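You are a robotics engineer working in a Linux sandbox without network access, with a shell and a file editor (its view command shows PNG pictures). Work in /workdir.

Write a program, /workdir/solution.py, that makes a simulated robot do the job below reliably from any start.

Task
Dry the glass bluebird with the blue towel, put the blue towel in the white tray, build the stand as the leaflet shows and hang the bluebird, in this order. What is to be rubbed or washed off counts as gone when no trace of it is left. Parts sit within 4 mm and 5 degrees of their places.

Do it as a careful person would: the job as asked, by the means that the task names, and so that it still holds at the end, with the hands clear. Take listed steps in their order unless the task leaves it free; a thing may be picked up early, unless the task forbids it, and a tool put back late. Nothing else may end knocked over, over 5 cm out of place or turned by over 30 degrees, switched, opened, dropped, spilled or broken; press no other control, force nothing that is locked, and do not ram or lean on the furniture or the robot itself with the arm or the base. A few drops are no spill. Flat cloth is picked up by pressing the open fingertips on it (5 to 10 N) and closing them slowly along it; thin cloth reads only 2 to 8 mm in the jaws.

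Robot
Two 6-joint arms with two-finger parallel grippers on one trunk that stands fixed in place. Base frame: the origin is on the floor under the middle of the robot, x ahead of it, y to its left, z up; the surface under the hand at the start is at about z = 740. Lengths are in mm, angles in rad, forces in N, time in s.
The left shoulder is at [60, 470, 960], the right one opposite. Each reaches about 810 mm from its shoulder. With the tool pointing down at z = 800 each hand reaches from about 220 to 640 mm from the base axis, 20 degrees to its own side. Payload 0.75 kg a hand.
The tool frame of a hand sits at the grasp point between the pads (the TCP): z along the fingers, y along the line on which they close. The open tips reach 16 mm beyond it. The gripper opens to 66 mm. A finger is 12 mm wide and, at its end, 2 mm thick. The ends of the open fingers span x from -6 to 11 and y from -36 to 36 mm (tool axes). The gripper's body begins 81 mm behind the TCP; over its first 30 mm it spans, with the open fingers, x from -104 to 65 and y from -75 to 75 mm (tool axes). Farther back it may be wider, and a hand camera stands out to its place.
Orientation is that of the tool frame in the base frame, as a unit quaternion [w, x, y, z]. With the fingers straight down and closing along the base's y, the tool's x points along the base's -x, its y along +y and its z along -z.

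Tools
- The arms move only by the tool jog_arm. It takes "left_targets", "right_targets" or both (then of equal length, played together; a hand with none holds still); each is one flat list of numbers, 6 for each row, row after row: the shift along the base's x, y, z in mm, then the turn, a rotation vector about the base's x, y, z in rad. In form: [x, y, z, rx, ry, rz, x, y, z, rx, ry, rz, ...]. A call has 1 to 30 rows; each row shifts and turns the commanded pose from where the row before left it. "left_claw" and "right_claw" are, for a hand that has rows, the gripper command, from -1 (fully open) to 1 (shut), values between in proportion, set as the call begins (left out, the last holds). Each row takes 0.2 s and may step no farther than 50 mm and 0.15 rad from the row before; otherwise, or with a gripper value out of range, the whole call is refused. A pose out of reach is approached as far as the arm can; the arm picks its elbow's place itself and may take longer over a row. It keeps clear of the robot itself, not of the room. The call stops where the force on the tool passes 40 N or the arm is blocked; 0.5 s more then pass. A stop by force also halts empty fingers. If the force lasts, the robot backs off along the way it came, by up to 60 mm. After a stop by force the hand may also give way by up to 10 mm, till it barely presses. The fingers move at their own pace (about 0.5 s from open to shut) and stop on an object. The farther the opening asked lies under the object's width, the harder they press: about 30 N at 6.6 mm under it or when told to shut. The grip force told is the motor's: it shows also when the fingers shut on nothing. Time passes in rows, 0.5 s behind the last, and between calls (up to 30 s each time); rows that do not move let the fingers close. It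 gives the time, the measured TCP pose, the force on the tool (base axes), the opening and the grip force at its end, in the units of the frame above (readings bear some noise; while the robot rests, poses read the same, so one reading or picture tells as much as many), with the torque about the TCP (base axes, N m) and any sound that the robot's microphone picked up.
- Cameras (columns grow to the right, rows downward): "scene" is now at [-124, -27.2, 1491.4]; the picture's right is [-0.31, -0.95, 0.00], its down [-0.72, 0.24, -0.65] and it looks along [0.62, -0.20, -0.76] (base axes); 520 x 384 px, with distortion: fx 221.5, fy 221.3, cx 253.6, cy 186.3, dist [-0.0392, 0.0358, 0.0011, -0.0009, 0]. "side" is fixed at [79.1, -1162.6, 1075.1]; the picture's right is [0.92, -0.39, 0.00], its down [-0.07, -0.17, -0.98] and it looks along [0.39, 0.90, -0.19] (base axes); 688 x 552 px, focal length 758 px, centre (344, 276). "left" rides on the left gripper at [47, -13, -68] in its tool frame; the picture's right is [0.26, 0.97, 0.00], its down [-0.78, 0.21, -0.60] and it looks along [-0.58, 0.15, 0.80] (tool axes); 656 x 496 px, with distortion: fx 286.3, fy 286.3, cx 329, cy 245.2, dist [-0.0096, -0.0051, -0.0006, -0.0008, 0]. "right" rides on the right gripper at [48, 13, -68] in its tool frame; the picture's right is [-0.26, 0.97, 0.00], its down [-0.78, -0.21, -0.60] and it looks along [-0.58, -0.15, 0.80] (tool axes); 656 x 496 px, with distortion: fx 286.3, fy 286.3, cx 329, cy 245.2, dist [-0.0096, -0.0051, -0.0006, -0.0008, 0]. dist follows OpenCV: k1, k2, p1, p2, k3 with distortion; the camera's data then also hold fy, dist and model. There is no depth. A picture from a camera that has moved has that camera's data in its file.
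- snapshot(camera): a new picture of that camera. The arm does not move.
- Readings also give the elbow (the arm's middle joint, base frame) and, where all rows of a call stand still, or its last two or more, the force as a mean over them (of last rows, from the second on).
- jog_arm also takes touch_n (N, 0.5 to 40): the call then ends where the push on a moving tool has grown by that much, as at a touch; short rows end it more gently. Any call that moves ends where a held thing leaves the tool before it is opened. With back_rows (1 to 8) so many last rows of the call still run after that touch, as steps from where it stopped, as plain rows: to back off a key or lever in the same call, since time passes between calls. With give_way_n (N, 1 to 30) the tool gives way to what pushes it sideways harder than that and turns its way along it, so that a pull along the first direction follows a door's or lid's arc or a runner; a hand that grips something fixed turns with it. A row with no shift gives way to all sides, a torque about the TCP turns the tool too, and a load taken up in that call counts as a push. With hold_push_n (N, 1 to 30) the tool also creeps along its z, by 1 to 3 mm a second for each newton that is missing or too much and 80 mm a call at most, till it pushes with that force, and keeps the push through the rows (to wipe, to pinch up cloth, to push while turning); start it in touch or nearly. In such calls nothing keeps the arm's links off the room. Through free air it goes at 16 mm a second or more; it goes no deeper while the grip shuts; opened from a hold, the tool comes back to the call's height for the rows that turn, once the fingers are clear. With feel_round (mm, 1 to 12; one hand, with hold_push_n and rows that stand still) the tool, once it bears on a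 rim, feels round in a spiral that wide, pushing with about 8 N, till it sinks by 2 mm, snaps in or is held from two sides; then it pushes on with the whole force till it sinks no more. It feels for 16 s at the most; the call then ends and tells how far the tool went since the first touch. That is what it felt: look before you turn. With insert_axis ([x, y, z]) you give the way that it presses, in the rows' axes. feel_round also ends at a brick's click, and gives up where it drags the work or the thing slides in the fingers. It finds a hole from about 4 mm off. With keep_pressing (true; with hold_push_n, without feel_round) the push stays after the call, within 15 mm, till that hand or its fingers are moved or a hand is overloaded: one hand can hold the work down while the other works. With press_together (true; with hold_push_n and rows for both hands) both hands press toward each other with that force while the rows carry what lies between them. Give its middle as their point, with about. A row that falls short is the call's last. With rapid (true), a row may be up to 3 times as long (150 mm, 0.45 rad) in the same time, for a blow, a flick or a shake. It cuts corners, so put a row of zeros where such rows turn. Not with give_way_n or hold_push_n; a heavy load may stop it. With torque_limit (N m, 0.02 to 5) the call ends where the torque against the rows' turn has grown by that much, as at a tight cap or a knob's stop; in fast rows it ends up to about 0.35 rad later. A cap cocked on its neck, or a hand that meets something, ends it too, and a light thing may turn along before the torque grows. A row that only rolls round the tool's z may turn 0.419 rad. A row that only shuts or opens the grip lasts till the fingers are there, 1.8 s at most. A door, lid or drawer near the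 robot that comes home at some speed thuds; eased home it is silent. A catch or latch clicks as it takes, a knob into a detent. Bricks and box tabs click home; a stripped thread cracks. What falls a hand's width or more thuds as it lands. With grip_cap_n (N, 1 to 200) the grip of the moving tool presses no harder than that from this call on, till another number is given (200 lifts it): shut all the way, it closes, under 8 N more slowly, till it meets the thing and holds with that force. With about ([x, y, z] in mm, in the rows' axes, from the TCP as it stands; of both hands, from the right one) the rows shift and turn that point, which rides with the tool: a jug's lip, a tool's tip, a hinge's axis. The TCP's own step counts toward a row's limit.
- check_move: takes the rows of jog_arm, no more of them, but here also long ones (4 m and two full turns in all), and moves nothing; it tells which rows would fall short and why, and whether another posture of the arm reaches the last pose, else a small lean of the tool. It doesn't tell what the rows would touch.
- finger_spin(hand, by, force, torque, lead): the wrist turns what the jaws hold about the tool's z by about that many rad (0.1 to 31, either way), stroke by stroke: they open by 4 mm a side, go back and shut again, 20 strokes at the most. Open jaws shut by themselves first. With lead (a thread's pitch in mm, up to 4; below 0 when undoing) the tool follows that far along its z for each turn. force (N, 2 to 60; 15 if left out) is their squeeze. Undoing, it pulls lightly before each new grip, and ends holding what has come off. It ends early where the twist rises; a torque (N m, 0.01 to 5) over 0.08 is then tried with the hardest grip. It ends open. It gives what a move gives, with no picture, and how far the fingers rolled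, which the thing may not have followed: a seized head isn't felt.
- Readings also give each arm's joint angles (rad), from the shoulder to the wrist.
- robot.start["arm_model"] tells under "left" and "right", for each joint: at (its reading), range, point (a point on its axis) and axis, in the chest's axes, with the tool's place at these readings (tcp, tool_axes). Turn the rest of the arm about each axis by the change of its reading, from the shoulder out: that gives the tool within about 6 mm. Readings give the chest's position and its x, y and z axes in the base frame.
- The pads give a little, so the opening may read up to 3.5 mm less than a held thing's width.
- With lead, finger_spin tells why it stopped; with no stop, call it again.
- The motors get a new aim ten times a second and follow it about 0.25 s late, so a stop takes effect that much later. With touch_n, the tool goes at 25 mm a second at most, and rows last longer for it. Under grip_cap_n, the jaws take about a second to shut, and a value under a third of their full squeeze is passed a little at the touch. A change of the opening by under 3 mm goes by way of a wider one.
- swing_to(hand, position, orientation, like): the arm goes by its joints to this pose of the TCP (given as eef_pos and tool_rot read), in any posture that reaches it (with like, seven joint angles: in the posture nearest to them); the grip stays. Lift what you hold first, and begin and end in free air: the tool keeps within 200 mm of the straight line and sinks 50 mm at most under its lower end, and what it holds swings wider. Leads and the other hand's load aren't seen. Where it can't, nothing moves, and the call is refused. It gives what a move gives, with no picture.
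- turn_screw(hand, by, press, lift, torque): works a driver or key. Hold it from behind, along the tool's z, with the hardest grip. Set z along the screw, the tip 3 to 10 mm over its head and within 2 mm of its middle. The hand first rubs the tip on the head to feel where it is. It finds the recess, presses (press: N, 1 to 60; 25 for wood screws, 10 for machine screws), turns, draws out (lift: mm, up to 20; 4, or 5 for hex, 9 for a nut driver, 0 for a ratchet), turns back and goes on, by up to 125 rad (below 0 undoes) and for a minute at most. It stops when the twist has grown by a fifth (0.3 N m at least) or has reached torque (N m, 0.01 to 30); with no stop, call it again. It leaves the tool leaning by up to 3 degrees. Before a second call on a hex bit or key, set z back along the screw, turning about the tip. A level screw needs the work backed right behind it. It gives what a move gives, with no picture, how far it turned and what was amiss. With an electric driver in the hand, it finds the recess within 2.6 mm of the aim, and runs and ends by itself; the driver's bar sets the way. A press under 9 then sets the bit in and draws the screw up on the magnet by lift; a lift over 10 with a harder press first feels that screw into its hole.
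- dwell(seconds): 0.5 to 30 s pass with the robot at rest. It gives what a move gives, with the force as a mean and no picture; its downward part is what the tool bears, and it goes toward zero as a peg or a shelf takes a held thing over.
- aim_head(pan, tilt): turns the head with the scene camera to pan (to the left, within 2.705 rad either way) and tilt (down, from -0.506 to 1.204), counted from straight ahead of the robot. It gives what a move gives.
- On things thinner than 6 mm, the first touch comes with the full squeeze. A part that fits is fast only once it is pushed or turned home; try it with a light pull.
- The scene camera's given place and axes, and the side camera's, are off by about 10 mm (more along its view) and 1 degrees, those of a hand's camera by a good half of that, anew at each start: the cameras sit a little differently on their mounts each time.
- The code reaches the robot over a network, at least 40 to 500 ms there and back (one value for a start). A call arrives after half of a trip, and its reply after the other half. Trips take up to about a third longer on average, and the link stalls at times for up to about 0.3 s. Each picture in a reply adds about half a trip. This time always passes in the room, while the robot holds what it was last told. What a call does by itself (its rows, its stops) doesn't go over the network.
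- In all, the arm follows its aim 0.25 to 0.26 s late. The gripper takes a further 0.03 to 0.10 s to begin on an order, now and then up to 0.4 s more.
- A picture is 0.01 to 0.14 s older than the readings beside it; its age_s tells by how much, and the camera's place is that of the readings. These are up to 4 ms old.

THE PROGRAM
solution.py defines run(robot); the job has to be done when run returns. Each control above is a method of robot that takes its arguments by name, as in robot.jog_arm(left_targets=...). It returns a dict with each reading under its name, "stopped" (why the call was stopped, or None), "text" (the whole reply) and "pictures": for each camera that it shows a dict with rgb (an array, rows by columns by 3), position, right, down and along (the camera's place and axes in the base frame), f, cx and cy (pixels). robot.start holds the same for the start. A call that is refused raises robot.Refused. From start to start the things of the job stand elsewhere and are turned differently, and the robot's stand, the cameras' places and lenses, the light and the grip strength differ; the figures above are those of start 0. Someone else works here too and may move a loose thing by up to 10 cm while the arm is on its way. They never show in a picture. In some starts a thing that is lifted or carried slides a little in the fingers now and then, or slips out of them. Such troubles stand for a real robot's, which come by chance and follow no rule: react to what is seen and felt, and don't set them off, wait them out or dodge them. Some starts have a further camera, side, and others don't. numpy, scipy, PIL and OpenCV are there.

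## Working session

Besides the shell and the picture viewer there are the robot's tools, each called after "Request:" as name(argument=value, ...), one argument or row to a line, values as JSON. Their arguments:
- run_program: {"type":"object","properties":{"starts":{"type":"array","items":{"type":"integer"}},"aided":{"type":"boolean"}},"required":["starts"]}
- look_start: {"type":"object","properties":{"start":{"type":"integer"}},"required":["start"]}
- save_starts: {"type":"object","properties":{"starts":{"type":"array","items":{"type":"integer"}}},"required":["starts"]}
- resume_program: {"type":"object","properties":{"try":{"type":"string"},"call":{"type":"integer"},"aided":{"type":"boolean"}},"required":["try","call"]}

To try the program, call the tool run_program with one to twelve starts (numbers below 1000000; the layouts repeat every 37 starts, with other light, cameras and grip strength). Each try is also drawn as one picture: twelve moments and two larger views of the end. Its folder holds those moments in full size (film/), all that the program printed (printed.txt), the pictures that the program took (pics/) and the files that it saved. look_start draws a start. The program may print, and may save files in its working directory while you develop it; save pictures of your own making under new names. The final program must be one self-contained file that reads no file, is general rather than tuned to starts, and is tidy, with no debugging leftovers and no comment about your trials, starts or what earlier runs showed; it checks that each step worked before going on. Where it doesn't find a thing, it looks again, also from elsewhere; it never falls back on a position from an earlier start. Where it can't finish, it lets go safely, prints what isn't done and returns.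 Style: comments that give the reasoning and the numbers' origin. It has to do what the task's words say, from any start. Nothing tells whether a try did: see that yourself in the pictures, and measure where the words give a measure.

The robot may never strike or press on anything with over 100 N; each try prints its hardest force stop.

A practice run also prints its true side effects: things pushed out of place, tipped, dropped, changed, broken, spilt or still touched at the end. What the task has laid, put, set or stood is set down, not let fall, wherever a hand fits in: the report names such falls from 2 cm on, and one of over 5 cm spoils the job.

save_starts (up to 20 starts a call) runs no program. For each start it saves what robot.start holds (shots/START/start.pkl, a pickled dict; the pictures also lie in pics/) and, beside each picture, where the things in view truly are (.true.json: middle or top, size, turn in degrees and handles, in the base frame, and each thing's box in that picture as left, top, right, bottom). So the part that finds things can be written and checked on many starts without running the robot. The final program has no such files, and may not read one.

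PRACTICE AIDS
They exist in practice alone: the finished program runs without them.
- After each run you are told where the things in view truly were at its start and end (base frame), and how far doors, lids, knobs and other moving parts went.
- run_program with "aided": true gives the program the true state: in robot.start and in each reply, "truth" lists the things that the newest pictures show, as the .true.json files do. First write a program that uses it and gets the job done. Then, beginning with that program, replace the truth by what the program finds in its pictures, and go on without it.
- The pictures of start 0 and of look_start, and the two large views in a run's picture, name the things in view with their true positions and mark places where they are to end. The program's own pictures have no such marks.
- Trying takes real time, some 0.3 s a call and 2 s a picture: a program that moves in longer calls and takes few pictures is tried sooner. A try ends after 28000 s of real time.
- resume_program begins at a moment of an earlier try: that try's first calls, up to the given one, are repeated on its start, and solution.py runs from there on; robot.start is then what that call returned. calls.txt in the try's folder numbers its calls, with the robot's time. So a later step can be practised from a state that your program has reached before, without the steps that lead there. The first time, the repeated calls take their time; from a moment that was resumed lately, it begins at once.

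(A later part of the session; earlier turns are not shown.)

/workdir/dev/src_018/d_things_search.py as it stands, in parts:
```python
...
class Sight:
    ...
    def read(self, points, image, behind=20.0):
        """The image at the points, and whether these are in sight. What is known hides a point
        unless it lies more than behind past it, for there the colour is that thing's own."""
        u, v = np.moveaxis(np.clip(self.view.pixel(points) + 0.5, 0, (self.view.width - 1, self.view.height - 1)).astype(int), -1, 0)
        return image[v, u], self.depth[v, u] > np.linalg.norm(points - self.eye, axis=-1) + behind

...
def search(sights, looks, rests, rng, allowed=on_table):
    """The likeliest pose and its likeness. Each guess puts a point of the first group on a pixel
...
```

```bash
cd /workdir && cat src/e_belief.py && cat dev/drop.py dev/aid.py dev/ed.py dev/mk.sh; ls runs | tail -12
```

```text
# ----------------------------------------------------------------------------------------------
# What is known. One Kalman filter holds the errors of both arms and of the cameras' mounts along
# with the poses of the things, so every picture of a known thing also calibrates the arm.
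# ----------------------------------------------------------------------------------------------
# An arm's error: six joint offsets, the shift (3) and lean (2) of its foot, the hand's sag and the
# shoulder's. The spreads cover the 2 to 6 degrees and few millimetres that the readings may be off.
ARM_ERROR = vec(0, -0.004, 0, 0, 0, 0, 0, 0, -2, 0, 0, -0.005, 0)
ARM_SPREAD = vec(0.025, 0.012, 0.012, 0.05, 0.025, 0.04, 3, 3, 3, 0.006, 0.006, 0.002, 0.004)
# What that leaves unexplained at one posture; it fades as the arm moves on.
SLACK_SPREAD = vec(0.5, 0.5, 0.5, 0.003, 0.003, 0.003)
MOUNT_SPREAD = vec(6, 6, 6, 0.008, 0.008, 0.008)
# The part of one fit's error that more edge points would not average away.
FIT_FLOOR = vec(0.12, 0.12, 0.12, 0.0015, 0.0015, 0.0015)
FOUND_SPREAD = vec(3, 3, 3, 0.05, 0.05, 0.03)       # of a pose that a search gives
BLOOM = 0.35        # px by which blur may shift all edges of a thing outward or inward


def bent_arm(side, q, error):
    """The true tool pose for read joints q; q or error may be an array."""
    e = np.asarray(error, float)
    q = q + e[..., :6]
    q[..., 1] += e[..., 12] * np.sin(q[..., 1] + UPPER_KINK)
    T = forward(side, q)[0]
    lean = about(0, e[..., 9]) @ about(1, e[..., 10])
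    p = (lean @ (T[..., :3, 3] - SHOULDER[side])[..., None])[..., 0] + SHOULDER[side] + e[..., 6:9]
    sag = e[..., 11:12] * np.cross(T[..., :3, 2] - 0.16 * T[..., :3, 0], -EZ)
    return pose(p, about(0, sag[..., 0]) @ about(1, sag[..., 1]) @ lean @ T[..., :3, :3])


class Belief:
    def __init__(self):
        self.value, self.slot, self.parent, self.joints = {}, {}, {}, {}
        self.P = np.zeros((0, 0))

    def put(self, name, value, spread, parent=None):
        """Sets a vector or a pose (in the parent's frame) anew. spread may be a covariance."""
        cov = np.diag(np.square(spread)) if np.ndim(spread) == 1 else spread
        if name not in self.slot:
            self.slot[name] = slice(len(self.P), len(self.P) + len(cov))
            self.P = np.pad(self.P, (0, len(cov)))
        s = self.slot[name]
        self.P[s, :], self.P[:, s] = 0, 0
        self.P[s, s] = cov
        self.value[name], self.parent[name] = np.array(value, float), parent

    def attach(self, name, parent):
        """From now on the thing moves with parent (None: it stays put). What is known of it is kept."""
        J = self.jacobian(name) if parent is None else self.relative(name, parent)
        outer = np.eye(4) if parent is None else self[parent]
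        change = np.eye(len(self.P))
        change[self.slot[name]] = np.kron(np.eye(2), outer[:3, :3].T) @ J
        self.value[name], self.parent[name], self.P = inv(outer) @ self[name], parent, change @ self.P @ change.T

    def loosen(self, name, spread):
        s = self.slot[name]
        self.P[s, s] += np.diag(np.square(spread)) if np.ndim(spread) == 1 else spread

    def doubt(self, name):
        return np.sqrt(np.diag(self.P)[self.slot[name]])

    def move_arm(self, side, q):
        way = norm((q - self.joints.get(side, q)) * vec(1, 1, 1, 0.5, 0.5, 0.3))
        self.joints[side] = q
        if way > 1e-4:
            keep, s = np.exp(-0.05 - way / 0.4), self.slot[side + " slack"]
            self.value[side + " slack"] = keep * self.value[side + " slack"]
            self.P[s, :] *= keep
            self.P[:, s] *= keep
            self.P[s, s] += np.diag(SLACK_SPREAD ** 2) * (1 - keep ** 2)

    def tool_at(self, side, q, value=None):
        value = value or self.value
        T, slack = bent_arm(side, q, value[side]), value[side + " slack"]
        return pose(T[..., :3, 3] + slack[:3], turn(slack[3:]) @ T[..., :3, :3])

    def __getitem__(self, name):
        return self.frame(name, self.value)

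    def frame(self, name, value):
        if name in SHOULDER:
            return self.tool_at(name, self.joints[name], value)
        return value[name] if self.parent[name] is None else self.frame(self.parent[name], value) @ value[name]

    def jacobian(self, name):
        """How a frame is nudged (base axes, about its origin) by a change of the state."""
        J = np.zeros((6, len(self.P)))
        if name in SHOULDER:
            steps = np.vstack([0 * ARM_SPREAD, np.diag(0.01 * ARM_SPREAD)])
            T = bent_arm(name, self.joints[name], self.value[name] + steps)
            d = np.c_[T[1:, :3, 3] - T[0, :3, 3], turn_of(T[1:, :3, :3] @ T[0, :3, :3].T)]
            J[:, self.slot[name]] = d.T / (0.01 * ARM_SPREAD)
            J[:, self.slot[name + " slack"]] = np.eye(6)
        elif self.parent[name] is None:
            J[:, self.slot[name]] = np.eye(6)
        else:
            outer = self[self.parent[name]]
            J = carried_to(self.jacobian(self.parent[name]), self[name][:3, 3] - outer[:3, 3])
            J[:, self.slot[name]] += np.kron(np.eye(2), outer[:3, :3])
        return J

    def relative(self, name, other):
        """How name is nudged as seen from other."""
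        return self.jacobian(name) - carried_to(self.jacobian(other), self[name][:3, 3] - self[other][:3, 3])

    def between(self, name, point, other):
        """The covariance (base axes) of a point of one thing as seen from another."""
        J = carried_to(self.relative(name, other), self[name][:3, :3] @ point)[:3]
        return J @ self.P @ J.T

    def changed(self, step):
        return {name: nudged(v, step[self.slot[name]]) if v.ndim == 2 else v + step[self.slot[name]]
                for name, v in self.value.items()}

    def measure(self, H, miss, spread):
        """Takes in that H @ (change of the state) should be miss."""
        H = np.atleast_2d(H)
        gain = self.P @ H.T @ np.linalg.inv(H @ self.P @ H.T + np.diag(np.square(np.atleast_1d(spread))))
        self.value = self.changed(gain @ np.atleast_1d(miss))
        self.P -= gain @ H @ self.P
        self.P = (self.P + self.P.T) / 2

    def fit(self, views, names, blockers=(), tries=1, rng=None, found=None):
        """Fits the named things' outlines to the views, from the present guess (or from where a
        search has found the first thing) and from tries - 1 draws about it. Returns the best Fit;
        nothing changes until it is accepted."""
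        pairs = [(view, k) for view in views for k in range(len(names))]
        H = np.vstack([self.relative(names[k], view.name) for view, k in pairs])
        first, P, best = np.zeros(len(self.P)), self.P, None
        if found is not None:
            gain = P @ H[:6].T @ np.linalg.inv(H[:6] @ P @ H[:6].T + np.diag(FOUND_SPREAD ** 2))
            first, P = gain @ gap_between(self[names[0]], found), P - gain @ H[:6] @ P
        for attempt in range(tries):
            start = first
            if attempt:
                w, v = np.linalg.eigh(P)
                start = first + 1.2 * v @ (np.sqrt(np.maximum(w, 0)) * rng.normal(size=len(w)))
            fit = Fit(self, pairs, list(names) + list(blockers), H, start, H @ P @ H.T)
            if best is None or fit.score > best.score:
                best = fit
            if best.share > 0.9 and best.surprise < 12:
                break
        return best

    def state(self):
        return dict(self.value), dict(self.slot), dict(self.parent), self.P.copy()

    def restore(self, state):
        self.value, self.slot, self.parent, self.P = dict(state[0]), dict(state[1]), dict(state[2]), state[3].copy()

    def accept(self, fit):
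        self.value = self.changed(fit.step)
        self.P -= fit.gain @ fit.H @ self.P
        self.P = (self.P + self.P.T) / 2


class Fit:
    """An iterated Kalman update on edge points, sought within an ever smaller reach."""

    def __init__(self, belief, pairs, names, H, step, doubt):
        self.H, self.step, self.gain = H, step, np.zeros(H.T.shape)
        self.count = self.matched = 0
        self.share, self.surprise, self.score, self.parts = 0.0, 0.0, -1e9, {}
        PH = belief.P @ H.T
        S, size = H @ PH, len(H)
        reach = None
        while True:
            value = belief.changed(self.step)
            things = [(kind_of(n).edges, belief.frame(n, value)) for n in names]
            seen = []
            for i, (view, k) in enumerate(pairs):
                camera, T = belief.frame(view.name, value), things[k][1]
                rows = visible_outline(view, camera, things, k)
                if len(rows) > 3:
                    seen.append((slice(6 * i, 6 * i + 6), view, camera, T, rows, names[k]))
            if not seen:
                return
            if reach is None:           # begin as wide as the outline may be off
                wide = [np.sqrt(np.mean(np.sum((G @ doubt[s, s]) * G, 1))) for s, view, camera, T, rows, _ in seen
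                        for G in [self.slopes(view, camera, T, rows, n) for n in np.eye(2)]]
                reach = float(np.clip(3 * max(wide), 4, 24))
            terms = []
            for s, view, camera, T, rows, name in seen:
                edge, normal, strength = find_edges(view, camera, T, rows, reach)
                miss = ((edge - view.pixel(at(T, rows[:, :3]), camera)) * normal).sum(1)
                terms.append((s, self.slopes(view, camera, T, rows, normal), miss, np.clip(strength / 0.04 - 0.25, 0, 1), name))
            now = after = H @ self.step
            for scale in (1.0, 0.5, 0.3, 0.25):
                N, pull = np.zeros((size, size)), np.zeros(size)
                for s, G, miss, trust, _ in terms:
                    w = trust / (1 + ((miss - G @ (after - now)[s]) / (scale * reach)) ** 2) ** 2 / (0.3 + 0.25 * reach) ** 2
                    GW = (G - w @ G / (w.sum() + BLOOM ** -2)).T * w       # a bloom of the whole outline tells nothing
                    soften = np.linalg.inv(np.eye(6) + GW @ G * FIT_FLOOR ** 2)
                    N[s, s], pull[s] = soften @ GW @ G, soften @ GW @ (miss + G @ now[s])
                damp = np.linalg.inv(np.eye(size) + N @ S)
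                after = S @ damp @ pull
            self.step, self.gain = PH @ damp @ pull, PH @ damp @ N
            if reach == 2:
                break
            reach = max(2, reach * 0.72)
        self.surprise = float(after @ damp @ pull)       # chi-square of the change
        for s, G, miss, trust, name in terms:
            good = int(((trust > 0.3) & (np.abs(miss - G @ (after - now)[s]) < 1.4)).sum())
            self.parts[name] = np.add(self.parts.get(name, 0), (good, len(miss)))
        self.matched, self.count = np.sum(list(self.parts.values()), 0)
        self.share = self.matched / self.count
        self.score = self.matched - 0.5 * (self.count - self.matched) - 0.3 * self.surprise

    @staticmethod
    def slopes(view, camera, T, rows, normal):
        """Pixels along the normals for each nudge of the thing."""
        points = at(T, rows[:, :3])
        here = view.pixel(points, camera)
        g = np.stack([((view.pixel(points + 0.05 * e, camera) - here) * normal).sum(1) for e in np.eye(3)], 1) / 0.05
        return np.hstack([g, np.cross(points - T[:3, 3], g)])


# practice only: lets each part fall once on its way, to rehearse finding and picking it up again
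DROPS={'towel':1,RODS[0]:1,RODS[1]:1,'bar':1,'hook':1,'bird':1}; DR=[]; TRUTH={}
_follow=Arm.follow; _travel=Arm.travel; INTRAVEL=[0]
def travel(self,*a,**k):
    INTRAVEL[0]=1
    try: return _travel(self,*a,**k)
    finally: INTRAVEL[0]=0
def follow(self,poses):
    if not DR: DR.append(np.random.default_rng(int(abs(sum(self.rig.robot.start['left_eef_pos'])*10))))
    if INTRAVEL[0] and DROPS.get(self.held) and TAG[-1] in ('insert','mount','wipe') and len(poses)>5:
        DROPS[self.held]-=1; name=self.held
        _follow(self,poses[:int(len(poses)*DR[0].uniform(.25,.85))+1])
        note('DROP',name,show(self.belief[name]))
        self.jaws(min(66,self.opening+25)); self.jaws(0)
        raise Trouble('still held')
    _follow(self,poses)
Arm.travel=travel; Arm.follow=follow
_look2=Arm.look
def look2(self):
    r=self.rig.robot
    class Spy:
        def __getattr__(s,n): return getattr(r,n)
        def snapshot(s,**a):
            o=r.snapshot(**a); TRUTH['now']=o.get('truth',[]); return o
    self.rig.robot=Spy()
    try: v=_look2(self)
    finally: self.rig.robot=r
    LOG[-1]['truth']=TRUTH['now']
    return v
Arm.look=look2
_grip=Job.grip
def grip(self,arm,name,k):
    T=self.belief[name]; key={'bird':'bluebird'}.get(name,name.split()[-1]); c=at(T,(kind_of(name).corners.min(0)+kind_of(name).corners.max(0))/2)
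    t=TRUTH['now']; t=t.get('things',[]) if isinstance(t,dict) else t
    for x in t:
        if key in x['name'] and 'leaflet' not in x['name'] and norm(np.array(x.get('centre',x.get('top')))-c)<70:
            note('TRUE',x.get('centre',x.get('top')),'yaw',x.get('yaw'),'tilt',x.get('tilt'),'BELIEF',c,'up',T[2,:3].round(2).tolist(),'open %.0f'%kind_of(name).grasps.openings[k])
    _grip(self,arm,name,k)
Job.grip=grip
import pickle, copy, time, traceback
np.set_printoptions(precision=1,suppress=True,linewidth=170)
LOG=[]; CALLS=[]; TAG=['']; TRACE=[]; RIG=[]
def note(*a): TRACE.append('%5.0f %3d '%(RIG[0].last['clock'] if RIG else 0,len(LOG))+'  '*(len(TAG)-1)+' '.join(str(x) for x in a))
_look=Arm.look
def look(self):
    v=_look(self)
    LOG.append(dict(name=TAG[-1],side=self.side,jpg=cv2.imencode('.png',np.clip(v.rgb*110,0,255).astype(np.uint8))[1],view={k:x for k,x in v.__dict__.items() if k not in('rgb','hidden','maps')},opening=self.opening,
       value=copy.deepcopy(self.belief.value),parent=dict(self.belief.parent),joints=dict(self.belief.joints),slot=dict(self.belief.slot),P=self.belief.P.astype(np.float32),clock=self.rig.last['clock'],fits=[],
       held=[a.held for a in self.rig.arms],lost=set(self.rig.lost)))
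    v.entry=LOG[-1]
    return v
Arm.look=look
_fit=Belief.fit
def fit(self,views,names,*a,**k):
    f=_fit(self,views,names,*a,**k); val=self.changed(f.step); f.names=names; f.logs=[]
    f.moved=gap_between(self.value[names[0]],val[names[0]])
    for v in views:
        if hasattr(v,'entry') and f.count:
            f.logs.append(dict(names=list(names),share=f.share,count=f.count,surprise=f.surprise,camera=self.frame(v.name,val),poses=[self.frame(n,val) for n in names],ok=False)); v.entry['fits'].append(f.logs[-1])
    return f
Belief.fit=fit
_trusted=Rig.trusted
def trusted(self,f,*a):
    ok=_trusted(self,f,*a)
    for l in f.logs: l['ok']=ok
    if f.count: note('fit' if ok else 'NOFIT',f.names[0],'%.2f/%d/%.0f'%(f.share,f.count,f.surprise),'d%.1f/%.1f'%(norm(f.moved[:3]),57*norm(f.moved[3:])))
    return ok
Rig.trusted=trusted
_call=Rig.call
def call(self,name,**a):
    o=_call(self,name,**a)
    if not RIG: RIG.append(self)
    if o.get('stopped') or 'hear' in o['text'] or 'sound' in o['text']: note('REPLY',o['text'][:300].replace('\n',' '))
    CALLS.append(dict(name=name,tag=TAG[-1],args=a,reply={k:v for k,v in o.items() if k!='pictures'},cmd={x.side:x.command.copy() for x in self.arms},tool={x.side:x.tool for x in self.arms},look=len(LOG)))
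    return o
Rig.call=call
def show(x):
    if isinstance(x,Arm): return x.side[0].upper()
    if isinstance(x,(str,int,bool,np.integer)): return str(x)
    if isinstance(x,float): return '%.2f'%x
    if isinstance(x,np.ndarray) and x.shape==(4,4): return '(%.0f,%.0f,%.0f;%.0f)'%(*x[:3,3],np.degrees(yaw_of(x)))
    if isinstance(x,tuple) and len(x)<4: return '<'+','.join(show(y) for y in x)+'>'
    if isinstance(x,Goals): return 'G%d:%.1f'%(len(x.costs),x.costs.min(initial=99))
    return '.'
def traced(cls,name,result=False):
    f=getattr(cls,name)
    def g(self,*a,**k):
        if not result: note(name,*[show(x) for x in a])
        TAG.append(name); t0=time.time()
        try: r=f(self,*a,**k)
        except Trouble as e:
            if not hasattr(e,'noted'): note('TROUBLE',e); e.noted=1
            raise
        finally: TAG.pop()
        if result: note(name,*[show(x) for x in a],'->',show(r),'%.0fs'%(time.time()-t0))
        return r
    setattr(cls,name,g)
for n in 'survey locate spot_hook take pinch check_hold let_go set_down put_by recover wipe stow_towel place_base drag set_aside line_up insert mount withdraw'.split(): traced(Job,n)
for n in 'wet_panes plan_base best_goal relay spot_towel seated'.split(): traced(Job,n,True)
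_choose=Job.choose
def choose(self,name,*a):
    r=_choose(self,name,*a)
    if 'place_base' not in TAG[-1:] and 'plan_base' not in TAG and np.isfinite(r[0]):
        G=kind_of(name).grasps; note('choose',name,show(r),'at',G.poses[int(r[2])][:3,3],'way',G.poses[int(r[2])][:3,2],'close',G.poses[int(r[2])][:3,1],'slant %.2f'%G.slants[int(r[2])])
    return r
Job.choose=choose
_glints=glints
def glints(*a):
    g=_glints(*a); note('glints',' '.join('-' if np.isnan(x) else str(int(100*x)) for x in g)); return g
_line=Arm.line
def line(self,*p,**k):
    _line(self,*p,**k)
    if self.rig.touching or TAG[-1] in ('insert','mount'): note('line miss',gap_between(p[-1],self.tool)[:3],'F',np.round(self.value('wrist_force')),'gap',self.opening)
Arm.line=line
_run=run
def run(robot):
    try: _run(robot)
    except Exception: traceback.print_exc(); note(traceback.format_exc())
    finally:
        pickle.dump(LOG,open('log.pkl','wb')); pickle.dump(CALLS,open('calls.pkl','wb')); open('trace.txt','w').write('\n'.join(TRACE)+'\n')
        print('clock',RIG[0].last['clock'],'looks',len(LOG))
def sub(p,a,b):
    s=open(p).read(); assert s.count(a)==1,(p,a,s.count(a)); open(p,'w').write(s.replace(a,b))
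def between(p,a,b,new):
    s=open(p).read(); i=s.index(a); j=s.index(b,i); open(p,'w').write(s[:i]+new+s[j:])
A='src/a_geom.py'; V='src/c_vision.py'; M='src/d_models.py'; T='src/d_things.py'; S='src/d_things_search.py'; B='src/e_belief.py'; F='src/f_arm.py'; G='src/g_rig.py'; H='src/h_hands.py'; J='src/i_job.py'
#!/bin/sh
# mk.sh -> development build with logging; mk.sh final -> the plain program
cd /workdir; if [ "$1" = final ]; then cat src/*.py > solution.py; else cat src/*.py dev/aid.py $1 > solution.py; fi; python3 -m py_compile solution.py
018_start53
018_start62
018_start64
018_start73
019_start113
019_start119
019_start134
019_start43
019_start48
019_start53
019_start64
019_start73
```

```bash
cd /workdir && for r in 64; do echo == $r; cat runs/019_start$r/printed.txt | tail -30; grep -n -E "DROP|TRUE|TROUBLE|choose|put_by|REPLY|mount|take" runs/019_start$r/trace.txt | cut -c1-220 | tail -70; done
```

```text
== 64
Trouble: the towel slipped out of the left hand
Trouble: the towel is not where it was
Trouble: the first upright slipped out of the right hand
Trouble: the second upright slipped out of the right hand
Trouble: the bar slipped out of the right hand
Trouble: the hook slipped out of the right hand
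Trouble: the hook slipped out of the right hand
Trouble: the bird slipped out of the left hand
Trouble: the bird was not found
Trouble: the bird was not found
Trouble: the bird was not found
Trouble: the bird was not found
Trouble: the bird was not found
Trouble: the bird was not found
Trouble: the bird was not found
Not done: hang the bluebird.
clock 1584.8 looks 212
214:  512  59     TROUBLE the second upright slipped out of the right hand
216:  512  59 mount second upright
223:  539  62   choose second upright <1.74,L,11070> at [ -6.5   1.7 108.2] way [ 0.9 -0.2 -0.3] close [-0.3 -1.   0. ] slant 0.00
224:  539  62   take L second upright 11070
232:  554  65     TRUE [324.0, 33.0, 760.0] yaw -154.0 tilt 101 BELIEF [331.5  26.5 764.9] up [-0.99, 0.01, -0.12] open 26
264:  600  72 mount bar
267:  606  73   choose bar <7.52,R,4948> at [ 4.4 -4.2 11.4] way [-0.5  0.4 -0.7] close [-0.6 -0.8 -0.1] slant 0.62
268:  606  73   take R bar 4948
272:  628  76     TRUE [731.0, -371.0, 748.0] yaw -95.0 tilt 0 BELIEF [ 734.6 -370.5  748. ] up [0.0, 0.0, 1.0] open 44
279:  640  77     DROP bar (485,-38,941;-150)
280:  640  77     REPLY clock: 640.5 left_eef_pos: [300.6, 402.1, 1051.4] left_tool_rot: [0.014, -0.014, 1.0, 0.01] left_wrist_force: [1.6, -0.3, -1.4] left_mean force: [0.67, -0.18, -0.06] left_wrist_torque: [-0.02, -0.
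281:  642  77     TROUBLE the bar slipped out of the right hand
283:  642  77 mount bar
290:  660  80   choose bar <15.13,R,17754> at [76.  -4.8 11.3] way [ 0.5  0.4 -0.7] close [-0.4  0.9  0.2] slant 0.50
291:  660  80   take R bar 17754
295:  676  83     TRUE [483.0, -28.0, 748.0] yaw -156.0 tilt 0 BELIEF [483.1 -27.5 748. ] up [-0.0, 0.0, 1.0] open 41
301:  684  84   put_by R G4:0.0
312:  702  86   choose bar <1.81,R,14900> at [-8.1  0.   9.7] way [ 0.4  0.  -0.9] close [ 0. -1.  0.] slant 0.00
313:  702  86   take R bar 14900
317:  721  89     TRUE [480.0, -113.0, 748.0] yaw -180.0 tilt 0 BELIEF [ 480.1 -113.4  748. ] up [-0.0, -0.0, 1.0] open 32
365:  786  99 mount hook
368:  798 100   choose hook <1.90,R,1750> at [ 0.  10.9 14.2] way [ 0.  -0.7 -0.7] close [-1.  0.  0.] slant 0.00
369:  798 100   take R hook 1750
373:  815 103     TRUE [503.0, -320.0, 746.0] yaw -36.0 tilt 32 BELIEF [ 503.8 -321.5  745. ] up [0.02, 0.51, 0.86] open 28
380:  824 104     DROP hook (492,-133,898;-94)
381:  825 104     REPLY clock: 824.8 left_eef_pos: [301.4, 399.4, 1049.3] left_tool_rot: [0.012, -0.014, 1.0, 0.012] left_wrist_force: [2.5, -1.3, -0.6] left_mean force: [2.2, -0.85, 0.25] left_wrist_torque: [0.04, 0.02,
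382:  826 104     TROUBLE the hook slipped out of the right hand
384:  826 104 mount hook
390:  850 108   choose hook <2.57,R,6000> at [17.8 -0.  12.4] way [-0.9  0.  -0.5] close [0. 1. 0.] slant 0.00
391:  850 108   take R hook 6000
395:  870 111     TRUE [491.0, -169.0, 747.0] yaw 90.0 tilt 90 BELIEF [ 491.9 -169.3  747.2] up [1.0, -0.0, 0.0] open 28
402:  880 112     REPLY clock: 879.5 left_eef_pos: [301.1, 399.4, 1050.0] left_tool_rot: [0.014, -0.015, 1.0, 0.012] left_wrist_force: [0.6, -0.7, 0.6] left_wrist_torque: [0.03, -0.03, -0.01] left_finger_gap: 65.6 left_g
403:  880 112     TROUBLE the hook slipped out of the right hand
405:  880 112 mount hook
412:  903 116   choose hook <19.08,R,7834> at [-17.6   4.2  11.6] way [ 1.  -0.2 -0.1] close [ 0.2  1.  -0. ] slant 0.23
413:  903 116   take R hook 7834
417:  920 119     TRUE [574.0, -161.0, 747.0] yaw 129.0 tilt 90 BELIEF [ 575.  -160.6  746.3] up [-1.0, -0.0, 0.02] open 31
423:  927 120   put_by R G1:0.0
435:  943 122   choose hook <8.64,R,7500> at [-14.3  -0.   18.5] way [ 0.9  0.  -0.5] close [0. 1. 0.] slant 0.00
436:  943 122   take R hook 7500
440:  960 125     TRUE [407.0, -416.0, 745.0] yaw 113.0 tilt 90 BELIEF [ 410.  -415.9  745.7] up [-1.0, -0.01, -0.02] open 28
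446:  964 126   put_by R G1:0.0
457:  990 128   choose hook <1.74,R,1750> at [ 0.  10.9 14.2] way [ 0.  -0.7 -0.7] close [-1.  0.  0.] slant 0.00
458:  990 128   take R hook 1750
462: 1003 131     TRUE [512.0, -339.0, 746.0] yaw 33.0 tilt 32 BELIEF [ 513.7 -339.4  744.8] up [0.01, 0.52, 0.86] open 28
468: 1008 132   put_by R G1:0.0
479: 1026 134   choose hook <1.68,R,1750> at [ 0.  10.9 14.2] way [ 0.  -0.7 -0.7] close [-1.  0.  0.] slant 0.00
480: 1026 134   take R hook 1750
484: 1035 137     TRUE [344.0, -409.0, 746.0] yaw -81.0 tilt 32 BELIEF [ 345.4 -409.4  743.2] up [0.02, 0.47, 0.88] open 28
526: 1076 144 mount bird
529: 1081 145   choose bird <3.56,L,16> at [ 14.8 -31.7  18.1] way [ 0.  -0.2 -1. ] close [1. 0. 0.] slant 0.00
530: 1081 145   take L bird 16
534: 1098 148     TRUE [491.0, 220.0, 787.0] yaw -90.0 tilt 0 BELIEF [490.7 224.5 787.6] up [0.0, 0.0, 1.0] open 54
540: 1117 149   DROP bird (299,50,915;165)
541: 1120 149   REPLY clock: 1120.0 left_eef_pos: [311.7, 57.3, 880.1] left_tool_rot: [-0.217, -0.121, 0.729, -0.638] left_wrist_force: [1.7, -1.1, 2.2] left_mean force: [0.64, -0.57, 2.25] left_wrist_torque: [0.03, -0.0
542: 1120 149   TROUBLE the bird slipped out of the left hand
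544: 1120 149 mount bird
549: 1182 158     TROUBLE the bird was not found
551: 1182 158 mount bird
558: 1244 167     TROUBLE the bird was not found
560: 1244 167 mount bird
570: 1324 176     TROUBLE the bird was not found
572: 1324 176 mount bird
578: 1383 185     TROUBLE the bird was not found
580: 1383 185 mount bird
587: 1447 194     TROUBLE the bird was not found
589: 1447 194 mount bird
599: 1506 203     TROUBLE the bird was not found
601: 1506 203 mount bird
607: 1574 212     TROUBLE the bird was not found
```

```bash
cd /workdir && sed -n 384,404p runs/019_start64/trace.txt | cut -c1-600; for r in 73 53; do echo == $r; cat runs/019_start$r/printed.txt | tail -30; grep -n -E "DROP|TRUE|TROUBLE|choose|put_by|mount|take" runs/019_start$r/trace.txt | cut -c1-180 | tail -70; done
```

```text
  826 104 mount hook
  826 104   locate hook
  832 105     spot_hook .
  843 107       fit hook 0.96/163/2 d1.9/5.3
  843 107   locate hook
  850 108     fit hook 0.94/80/1 d0.3/0.1
  850 108   choose hook <2.57,R,6000> at [17.8 -0.  12.4] way [-0.9  0.  -0.5] close [0. 1. 0.] slant 0.00
  850 108   take R hook 6000
  859 109     fit hook 0.92/78/5 d0.6/1.2
  861 110     fit hook 0.91/70/1 d0.1/0.6
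  867 111     fit hook 0.91/56/1 d0.1/0.2
  870 111     TRUE [491.0, -169.0, 747.0] yaw 90.0 tilt 90 BELIEF [ 491.9 -169.3  747.2] up [1.0, -0.0, 0.0] open 28
  873 111     line miss [-2.2 -0.9 -2.6] F [15.  6. -9.] gap 12.9
  875 111     line miss [ 0.4 -0.7 -0.3] F [ 2.  2. -7.] gap 12.9
  875 111     check_hold R
  875 112       fit hook 1.00/45/0 d1.4/0.8
  875 112   best_goal R G1:0.0 -> (417,2,946;-154) 0s
  875 112   insert R . 19.30 . 120
  880 112     REPLY clock: 879.5 left_eef_pos: [301.1, 399.4, 1050.0] left_tool_rot: [0.014, -0.015, 1.0, 0.012] left_wrist_force: [0.6, -0.7, 0.6] left_wrist_torque: [0.03, -0.03, -0.01] left_finger_gap: 65.6 left_grasp_force: 0.0 left_joint angles: [0.309, -0.368, 0.0, 1.977, -0.03, 1.513, 0.339] left_elbow: [6.9, 48
  880 112     TROUBLE the hook slipped out of the right hand
  880 112 recover
== 73
Trouble: the towel slipped out of the left hand
Trouble: the towel is not where it was
Trouble: the towel is not where it was
Trouble: the towel is not where it was
Trouble: the first upright slipped out of the right hand
Trouble: the first upright slipped out of the right hand
Trouble: the first upright has been moved
Trouble: the second upright slipped out of the right hand
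Trouble: the bar slipped out of the right hand
Trouble: the hook slipped out of the right hand
Trouble: the jaws read 0.0 mm on the hook
Trouble: still held
Trouble: the bird was not found
Trouble: the bird was not found
Trouble: the bird was not found
Trouble: the bird was not found
Trouble: the bird was not found
Trouble: there is no free place for the bird
Trouble: there is no free place for the bird
Not done: hang the bluebird.
Withdrawing: there is no free place for the bird
clock 1895.9 looks 238
249:  629  73 mount second upright
254:  637  74   choose second upright <1.09,R,4806> at [  5.8  -3.4 111.8] way [-0.6  0.4 -0.7] close [0.5 0.9 0. ] slant 0.00
255:  637  74   take R second upright 4806
259:  660  77     TRUE [595.0, -330.0, 847.0] yaw -90.0 tilt 0 BELIEF [ 590.7 -331.   847.1] up [-0.0, 0.01, 1.0] open 26
266:  668  78     DROP second upright (513,-259,790;-72)
267:  671  78     TROUBLE the second upright slipped out of the right hand
269:  671  78 mount second upright
274:  686  81   choose second upright <5.75,R,10980> at [-10.7   6.2 183.2] way [ 0.8 -0.5 -0.3] close [0.5 0.9 0. ] slant 0.00
275:  686  81   take R second upright 10980
283:  706  84     TRUE [484.0, -172.0, 765.0] yaw -160.0 tilt 90 BELIEF [ 478.7 -173.1  765.4] up [-1.0, 0.05, 0.0] open 26
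319:  768  94 mount bar
322:  774  95   choose bar <2.18,R,12950> at [ 1.   0.  12.3] way [ 0.2  0.  -1. ] close [0. 1. 0.] slant 0.00
323:  774  95   take R bar 12950
331:  793  98     TRUE [657.0, -503.0, 748.0] yaw -72.0 tilt 0 BELIEF [ 653.1 -504.3  748. ] up [0.0, 0.0, 1.0] open 32
338:  802  99     DROP bar (521,-236,943;-16)
339:  805  99     TROUBLE the bar slipped out of the right hand
341:  805  99 mount bar
346:  820 102   choose bar <1.86,R,12950> at [ 1.   0.  12.3] way [ 0.2  0.  -1. ] close [0. 1. 0.] slant 0.00
347:  820 102   take R bar 12950
355:  846 105     TRUE [509.0, -249.0, 748.0] yaw -9.0 tilt 0 BELIEF [ 504.3 -249.5  748. ] up [-0.0, 0.0, 1.0] open 32
408:  912 116 mount hook
411:  918 117   choose hook <1.51,R,1900> at [ 0.   2.5 20.2] way [ 0.  -0.5 -0.9] close [1. 0. 0.] slant 0.00
412:  918 117   take R hook 1900
416:  933 120     TRUE [550.0, -320.0, 746.0] yaw 136.0 tilt 32 BELIEF [ 545.9 -320.2  745.1] up [-0.02, 0.5, 0.87] open 28
423:  942 121     DROP hook (488,-271,907;153)
425:  945 121     TROUBLE the hook slipped out of the right hand
427:  945 121 mount hook
434:  970 125   choose hook <17.71,R,9793> at [ -6.4  -9.9 -17.5] way [0.4 0.6 0.7] close [-0.9  0.4  0.2] slant 0.50
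435:  970 125   take R hook 9793
439:  989 128     TRUE [559.0, -228.0, 747.0] yaw 71.0 tilt 90 BELIEF [ 555.  -228.6  749.1] up [-0.98, 0.02, -0.18] open 21
440:  992 128     TROUBLE the jaws read 0.0 mm on the hook
443:  997 128 mount hook
447: 1002 129   choose hook <19.19,R,8316> at [-16.9  -4.2  -1. ] way [0.8 0.2 0.5] close [-0.2  1.  -0.1] slant 0.23
448: 1002 129   take R hook 8316
452: 1020 132     TRUE [560.0, -228.0, 745.0] yaw 124.0 tilt 90 BELIEF [ 554.9 -228.5  748.9] up [-0.98, 0.02, -0.18] open 31
458: 1028 133   put_by R G1:0.0
470: 1052 135   choose hook <7.77,R,7350> at [-15.4  -0.   17.1] way [ 0.7  0.  -0.7] close [ 0. -1.  0.] slant 0.00
471: 1052 135   take R hook 7350
475: 1073 138     TRUE [521.0, -525.0, 747.0] yaw -122.0 tilt 90 BELIEF [ 514.7 -526.1  747.3] up [-1.0, 0.0, -0.0] open 28
481: 1078 139   put_by R G1:0.0
492: 1105 141   choose hook <1.26,R,2150> at [ 0.   5.9 19. ] way [ 0.  -0.2 -1. ] close [-1.  0.  0.] slant 0.00
493: 1105 141   take R hook 2150
497: 1125 144     TRUE [514.0, -521.0, 746.0] yaw -5.0 tilt 32 BELIEF [ 507.  -522.4  745.4] up [0.0, 0.51, 0.86] open 28
539: 1198 151 mount bird
542: 1213 152   choose bird <2.86,L,22> at [ 14.8 -26.5  17. ] way [ 0.  0. -1.] close [-1.  0.  0.] slant 0.00
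543: 1213 152   take L bird 22
547: 1232 155     TRUE [491.0, 70.0, 787.0] yaw -90.0 tilt 0 BELIEF [486.   73.4 787.5] up [-0.0, -0.0, 1.0] open 54
553: 1250 156   DROP bird (375,-117,907;172)
554: 1252 156   TROUBLE still held
556: 1252 156 mount bird
630: 1408 178     TROUBLE the bird was not found
632: 1408 178 mount bird
652: 1495 190     TROUBLE the bird was not found
654: 1495 190 mount bird
676: 1596 202     TROUBLE the bird was not found
678: 1596 202 mount bird
701: 1694 214     TROUBLE the bird was not found
703: 1694 214 mount bird
725: 1797 226     TROUBLE the bird was not found
727: 1797 226 mount bird
749: 1856 233   choose bird <19.03,L,478> at [-11.5 -73.6  18.1] way [ 0.1  0.6 -0.8] close [-1.   0.1  0. ] slant 0.00
750: 1856 233   take L bird 478
758: 1872 236     TRUE [745.0, 194.0, 742.0] yaw -70.0 tilt 0 BELIEF [738.9 196.9 742.5] up [-0.0, 0.0, 1.0] open 38
764: 1877 237   put_by L G12:0.0
768: 1877 237     TROUBLE there is no free place for the bird
770: 1881 237 mount bird
774: 1885 238   put_by L G12:0.0
778: 1885 238     TROUBLE there is no free place for the bird
781: 1885 238   put_by L G1:0.0
785: 1885 238     TROUBLE there is no free place for the bird
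== 53
Trouble: the towel slipped out of the left hand
Trouble: the left arm was stopped: stopped in row 1 (left hand): the held thing left the tool; the commanded pose is now the measured one
Trouble: the towel is not where it was
Trouble: the left arm was stopped: stopped in row 11 (left hand): the force on the tool passed its limit at 42 N (the readings are from after the stop); the commanded pose is now the measured one
Trouble: the left arm was stopped: stopped in row 12 (left hand): the force on the tool passed its limit at 40 N (the readings are from after the stop); the commanded pose is now the measured one
Trouble: the left arm was stopped: stopped in row 13 (left hand): the force on the tool passed its limit at 49 N (the readings are from after the stop); the commanded pose is now the measured one
Trouble: the left arm was stopped: stopped in row 12 (left hand): the force on the tool passed its limit at 50 N (the readings are from after the stop); the commanded pose is now the measured one
Trouble: the left arm was stopped: stopped in row 12 (left hand): the force on the tool passed its limit at 48 N (the readings are from after the stop); the commanded pose is now the measured one
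Trouble: the left arm was stopped: stopped in row 11 (left hand): the force on the tool passed its limit at 51 N (the readings are from after the stop); the commanded pose is now the measured one
Trouble: the left arm was stopped: stopped in row 12 (left hand): the force on the tool passed its limit at 49 N (the readings are from after the stop); the commanded pose is now the measured one
Trouble: the left arm was stopped: stopped in row 12 (left hand): the force on the tool passed its limit at 49 N (the readings are from after the stop); the commanded pose is now the measured one
Not done: dry the bluebird; put the towel in the tray; set the base ready; fit the first upright; fit the second upright; fit the bar; fit the hook; hang the bluebird.
clock 378.0 looks 32
34:   79  16   choose towel <1.60,L,0> at [ 3.5 -0.  20. ] way [ 0.  0. -1.] close [0. 1. 0.] slant 0.00
35:   79  16   take L towel 0
41:  106  17   DROP towel (493,200,847;-167)
42:  109  17   TROUBLE the towel slipped out of the left hand
47:  114  18   choose towel <1.50,L,0> at [ 3.5 -0.  20. ] way [ 0.  0. -1.] close [0. 1. 0.] slant 0.00
48:  114  18   take L towel 0
52:  132  19       TROUBLE the left arm was stopped: stopped in row 1 (left hand): the held thing left the tool; the commanded pose is now the measured one
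58:  140  20   choose towel <1.48,L,1> at [-3.5  0.  20. ] way [ 0.  0. -1.] close [-0. -1.  0.] slant 0.00
59:  140  20   take L towel 1
61:  148  21       TROUBLE the towel is not where it was
66:  152  22   choose towel <1.48,L,121> at [ 3.5 -0.  20. ] way [ 0.  0. -1.] close [0. 1. 0.] slant 0.00
67:  152  22   take L towel 121
78:  210  23   put_by L G2:0.0
100:  269  31   choose towel <3.49,L,128> at [ 7.6 -0.  21.7] way [-0.6  0.  -0.8] close [-0. -1.  0.] slant 0.00
101:  269  31   take L towel 128
108:  296  32   TROUBLE the left arm was stopped: stopped in row 11 (left hand): the force on the tool passed its limit at 42 N (the readings are from after the stop); the commande
114:  304  32   TROUBLE the left arm was stopped: stopped in row 12 (left hand): the force on the tool passed its limit at 40 N (the readings are from after the stop); the commande
120:  314  32   TROUBLE the left arm was stopped: stopped in row 13 (left hand): the force on the tool passed its limit at 49 N (the readings are from after the stop); the commande
126:  323  32   TROUBLE the left arm was stopped: stopped in row 12 (left hand): the force on the tool passed its limit at 50 N (the readings are from after the stop); the commande
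132:  332  32   TROUBLE the left arm was stopped: stopped in row 12 (left hand): the force on the tool passed its limit at 48 N (the readings are from after the stop); the commande
138:  340  32   TROUBLE the left arm was stopped: stopped in row 11 (left hand): the force on the tool passed its limit at 51 N (the readings are from after the stop); the commande
144:  349  32   TROUBLE the left arm was stopped: stopped in row 12 (left hand): the force on the tool passed its limit at 49 N (the readings are from after the stop); the commande
150:  358  32   TROUBLE the left arm was stopped: stopped in row 12 (left hand): the force on the tool passed its limit at 49 N (the readings are from after the stop); the commande
154:  362  32   put_by L G1:0.0
```

```bash
cd /workdir && cat > dev/grips.py <<'EOF'
import sys,glob,re
for pre in sys.argv[1:]:
  for f in sorted(glob.glob('runs/%s*/trace.txt'%pre)):
    L=open(f).read().split('\n'); last=None
    for i,l in enumerate(L):
        if ' choose ' in l: last=l
        m=re.search(r' take (\w) (.*) (\d+)$',l)
        if m and m.group(2) not in('towel','base'):
            j=i+1; gap=None; end='ok'
            while j<len(L) and not re.search(r' (take|let_go) ',L[j]):
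                g=re.search(r'gap ([\d.]+)',L[j])
                if g and gap is None: gap=g.group(1)
                if 'DROP' in L[j]: end='drop'; break
                if 'TROUBLE' in L[j]: end=L[j].split('TROUBLE')[1][:50]; break
                j+=1
            ch=[x for x in L[max(0,i-6):i] if ' choose ' in x and ','+m.group(3)+'>' in x]
            ch=re.sub(r'\s+',' ',ch[-1].split('>')[1]) if ch else ''
            print(f.split('/')[1],m.group(2),gap,end,ch,sep='|')
EOF
python3 dev/grips.py 015 016 017 018 019 > /tmp/grips.txt; wc -l /tmp/grips.txt; echo hooks front; grep '|hook|' /tmp/grips.txt | grep -E 'close \[ ?-?0\.[0-3]? +-?(1\.|0\.9)' | cut -c1-170; echo slanted; grep -v 'slant 0.00' /tmp/grips.txt | grep slant | cut -c1-170; echo troubles; grep -vE '\|(ok|drop)\|' /tmp/grips.txt | cut -c1-170
```

```text
156 /tmp/grips.txt
hooks front
016_start38|hook|13.1|ok| at [17.8 -0. 12.4] way [-0.9 0. -0.5] close [0. 1. 0.] slant 0.00
016_start49|hook|None| the jaws read 0.0 mm on the hook| at [13.7 -0. 19.1] way [-0.6 0. -0.8] close [0. 1. 0.] slant 0.00
016_start49|hook|12.9|ok| at [18.7 -0. 8.6] way [-1. 0. -0.3] close [0. 1. 0.] slant 0.00
017_start78|hook|12.9|ok| at [13.7 -0. 19.1] way [-0.6 0. -0.8] close [0. 1. 0.] slant 0.00
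017_start92|hook|4.8|ok| at [ 13.3 0. -13.1] way [-1. 0. -0.1] close [0. 1. 0.] slant 0.00
017_start92|hook|12.9|ok| at [16.1 -0. 16. ] way [-0.7 0. -0.7] close [0. 1. 0.] slant 0.00
018_start46|hook|13.1|ok| at [16.1 -0. 16. ] way [-0.7 0. -0.7] close [0. 1. 0.] slant 0.00
018_start64|hook|13.0|ok| at [10.7 -0. 21.7] way [-0.4 0. -0.9] close [0. 1. 0.] slant 0.00
019_start48|hook|13.0|ok| at [18.5 -0. 9.9] way [-0.9 0. -0.4] close [0. 1. 0.] slant 0.00
019_start64|hook|12.9| the hook slipped out of the right hand| at [17.8 -0. 12.4] way [-0.9 0. -0.5] close [0. 1. 0.] slant 0.00
019_start64|hook|13.4|ok| at [-17.6 4.2 11.6] way [ 1. -0.2 -0.1] close [ 0.2 1. -0. ] slant 0.23
019_start64|hook|13.0|ok| at [-14.3 -0. 18.5] way [ 0.9 0. -0.5] close [0. 1. 0.] slant 0.00
019_start73|hook|12.9|ok| at [-16.9 -4.2 -1. ] way [0.8 0.2 0.5] close [-0.2 1. -0.1] slant 0.23
019_start73|hook|12.8|ok| at [-15.4 -0. 17.1] way [ 0.7 0. -0.7] close [ 0. -1. 0.] slant 0.00
slanted
016_start38|hook|13.1| the hook slipped out of the right hand| at [-2.7 9.7 15.4] way [ 0.2 -0.6 -0.8] close [-1. -0.1 -0.2] slant 0.23
017_start76|bar|15.3|ok| at [ 7.7 -3.9 9.2] way [-0.4 0.2 -0.9] close [0.4 0.9 0.1] slant 0.42
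017_start82|bar|None| the bar is not where it was| at [-7.7 3.9 9.2] way [ 0.4 -0.2 -0.9] close [-0.4 -0.9 0.1] slant 0.42
017_start82|bar|None| the bar is not where it was| at [-7.7 3.9 9.2] way [ 0.4 -0.2 -0.9] close [-0.4 -0.9 0.1] slant 0.42
017_start82|bar|15.4| the bar did not find its hole| at [-7.7 3.9 9.2] way [ 0.4 -0.2 -0.9] close [-0.4 -0.9 0.1] slant 0.42
018_start119|bar|15.6|ok| at [-7.7 3.9 9.2] way [ 0.4 -0.2 -0.9] close [-0.4 -0.9 0.1] slant 0.42
018_start48|bar|None| the bar is not where it was| at [ 5.7 -3.4 13.8] way [-0.6 0.2 -0.8] close [-0.1 -1. -0.2] slant 0.23
018_start62|bar|15.0|ok| at [-11.4 3.4 9.7] way [ 0.6 -0.2 -0.8] close [-0.1 -1. 0.2] slant 0.23
018_start64|bar|15.3|ok| at [ 5.5 -5.5 13.2] way [-0.5 0.4 -0.7] close [-0.5 -0.8 -0.1] slant 0.57
019_start119|second upright|None| the right arm was stopped: stopped in row 6 (righ| at [-14.4 -2.6 141.8] way [ 0.9 0.2 -0.3] close [ 0.1 -0.9 -0.3] slant 0.35
019_start119|second upright|11.7| the second upright and the base could not be seen| at [-11.7 -4.4 148. ] way [ 0.9 0.2 -0.3] close [-0.1 0.9 0.3] slant 0.35
019_start64|bar|15.2|drop| at [ 4.4 -4.2 11.4] way [-0.5 0.4 -0.7] close [-0.6 -0.8 -0.1] slant 0.62
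019_start64|bar|15.3|ok| at [76. -4.8 11.3] way [ 0.5 0.4 -0.7] close [-0.4 0.9 0.2] slant 0.50
019_start64|hook|13.4|ok| at [-17.6 4.2 11.6] way [ 1. -0.2 -0.1] close [ 0.2 1. -0. ] slant 0.23
019_start73|hook|None| the jaws read 0.0 mm on the hook| at [ -6.4 -9.9 -17.5] way [0.4 0.6 0.7] close [-0.9 0.4 0.2] slant 0.50
019_start73|hook|12.9|ok| at [-16.9 -4.2 -1. ] way [0.8 0.2 0.5] close [-0.2 1. -0.1] slant 0.23
troubles
016_start38|hook|13.1| the hook slipped out of the right hand| at [-2.7 9.7 15.4] way [ 0.2 -0.6 -0.8] close [-1. -0.1 -0.2] slant 0.23
016_start49|hook|None| the jaws read 0.0 mm on the hook| at [13.7 -0. 19.1] way [-0.6 0. -0.8] close [0. 1. 0.] slant 0.00
017_start78|second upright|9.2| the second upright slipped out of the right hand| at [ 3.3 -0.9 116. ] way [-0.8 0.2 -0.5] close [-0.3 -1. 0. ] slant 0.00
017_start78|bar|None| the bar has been moved| at [-44.5 0. 12.1] way [ 0.6 0. -0.8] close [0. 1. 0.] slant 0.00
017_start82|bar|None| the bar is not where it was| at [-7.7 3.9 9.2] way [ 0.4 -0.2 -0.9] close [-0.4 -0.9 0.1] slant 0.42
017_start82|bar|None| the bar is not where it was| at [-7.7 3.9 9.2] way [ 0.4 -0.2 -0.9] close [-0.4 -0.9 0.1] slant 0.42
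017_start82|bar|15.4| the bar did not find its hole| at [-7.7 3.9 9.2] way [ 0.4 -0.2 -0.9] close [-0.4 -0.9 0.1] slant 0.42
018_start134|bird|41.4| the bird slipped out of the left hand| at [ 14.7 -18.2 14.2] way [ 0. -0.5 -0.9] close [-1. 0. 0.] slant 0.00
018_start48|bar|None| the bar is not where it was| at [ 5.7 -3.4 13.8] way [-0.6 0.2 -0.8] close [-0.1 -1. -0.2] slant 0.23
018_start52|second upright|9.0| the second upright sticks 12 mm above its seat| at [ 1.5 -0.9 116.7] way [-0.6 0.4 -0.7] close [-0.5 -0.9 0. ] slant 0.00
018_start52|bar|14.8| the bar slipped out of the right hand| at [36.5 0. 11.5] way [ 0. 0. -1.] close [ 0. -1. 0.] slant 0.00
018_start64|bird|44.6| the bird slipped out of the left hand| at [ 14.7 -20.5 15.6] way [ 0. -0.3 -0.9] close [-1. 0. 0.] slant 0.00
019_start113|second upright|None| the second upright has been moved| at [ -4.9 -0. 114.9] way [ 1. 0. -0.3] close [0. 1. 0.] slant 0.00
019_start113|second upright|8.3| the second upright slipped out of the right hand| at [-14.2 -3.8 101.6] way [ 0.9 0.2 -0.3] close [ 0.3 -1. 0. ] slant 0.00
019_start113|second upright|None| the second upright has been moved| at [-12.5 -0. 143.5] way [ 1. 0. -0.] close [0. 1. 0.] slant 0.00
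019_start113|second upright|None| the second upright is not where it was| at [-14.2 -3.8 141.6] way [ 0.9 0.2 -0.3] close [ 0.3 -1. 0. ] slant 0.00
019_start113|second upright|None| the second upright is not where it was| at [-12.5 0. 136.5] way [ 1. 0. -0.] close [-0. -1. 0.] slant 0.00
019_start113|second upright|None| the second upright has been moved| at [-11.9 -3.2 148.2] way [ 0.9 0.2 -0.3] close [-0.3 1. 0. ] slant 0.00
019_start113|second upright|6.5| there is no free place for the second upright| at [-12.5 0. 56.5] way [ 1. 0. -0.] close [-0. -1. 0.] slant 0.00
019_start119|second upright|9.1| the second upright slipped out of the right hand| at [-14.7 0. 176.6] way [ 0.9 0. -0.3] close [-0. -1. 0.] slant 0.00
019_start119|second upright|None| the right arm was stopped: stopped in row 6 (righ| at [-14.4 -2.6 141.8] way [ 0.9 0.2 -0.3] close [ 0.1 -0.9 -0.3] slant 0.35
019_start119|second upright|11.7| the second upright and the base could not be seen| at [-11.7 -4.4 148. ] way [ 0.9 0.2 -0.3] close [-0.1 0.9 0.3] slant 0.35
019_start64|hook|12.9| the hook slipped out of the right hand| at [17.8 -0. 12.4] way [-0.9 0. -0.5] close [0. 1. 0.] slant 0.00
019_start73|first upright|9.0| the first upright slipped out of the right hand| at [-12.5 -0. 178.5] way [ 1. 0. -0.] close [0. 1. 0.] slant 0.00
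019_start73|first upright|None| the first upright has been moved| at [-12.5 -0. 143.5] way [ 1. 0. -0.] close [0. 1. 0.] slant 0.00
019_start73|hook|None| the jaws read 0.0 mm on the hook| at [ -6.4 -9.9 -17.5] way [0.4 0.6 0.7] close [-0.9 0.4 0.2] slant 0.50
019_start73|bird|27.2| there is no free place for the bird| at [-11.5 -73.6 18.1] way [ 0.1 0.6 -0.8] close [-1. 0.1 0. ] slant 0.00
```

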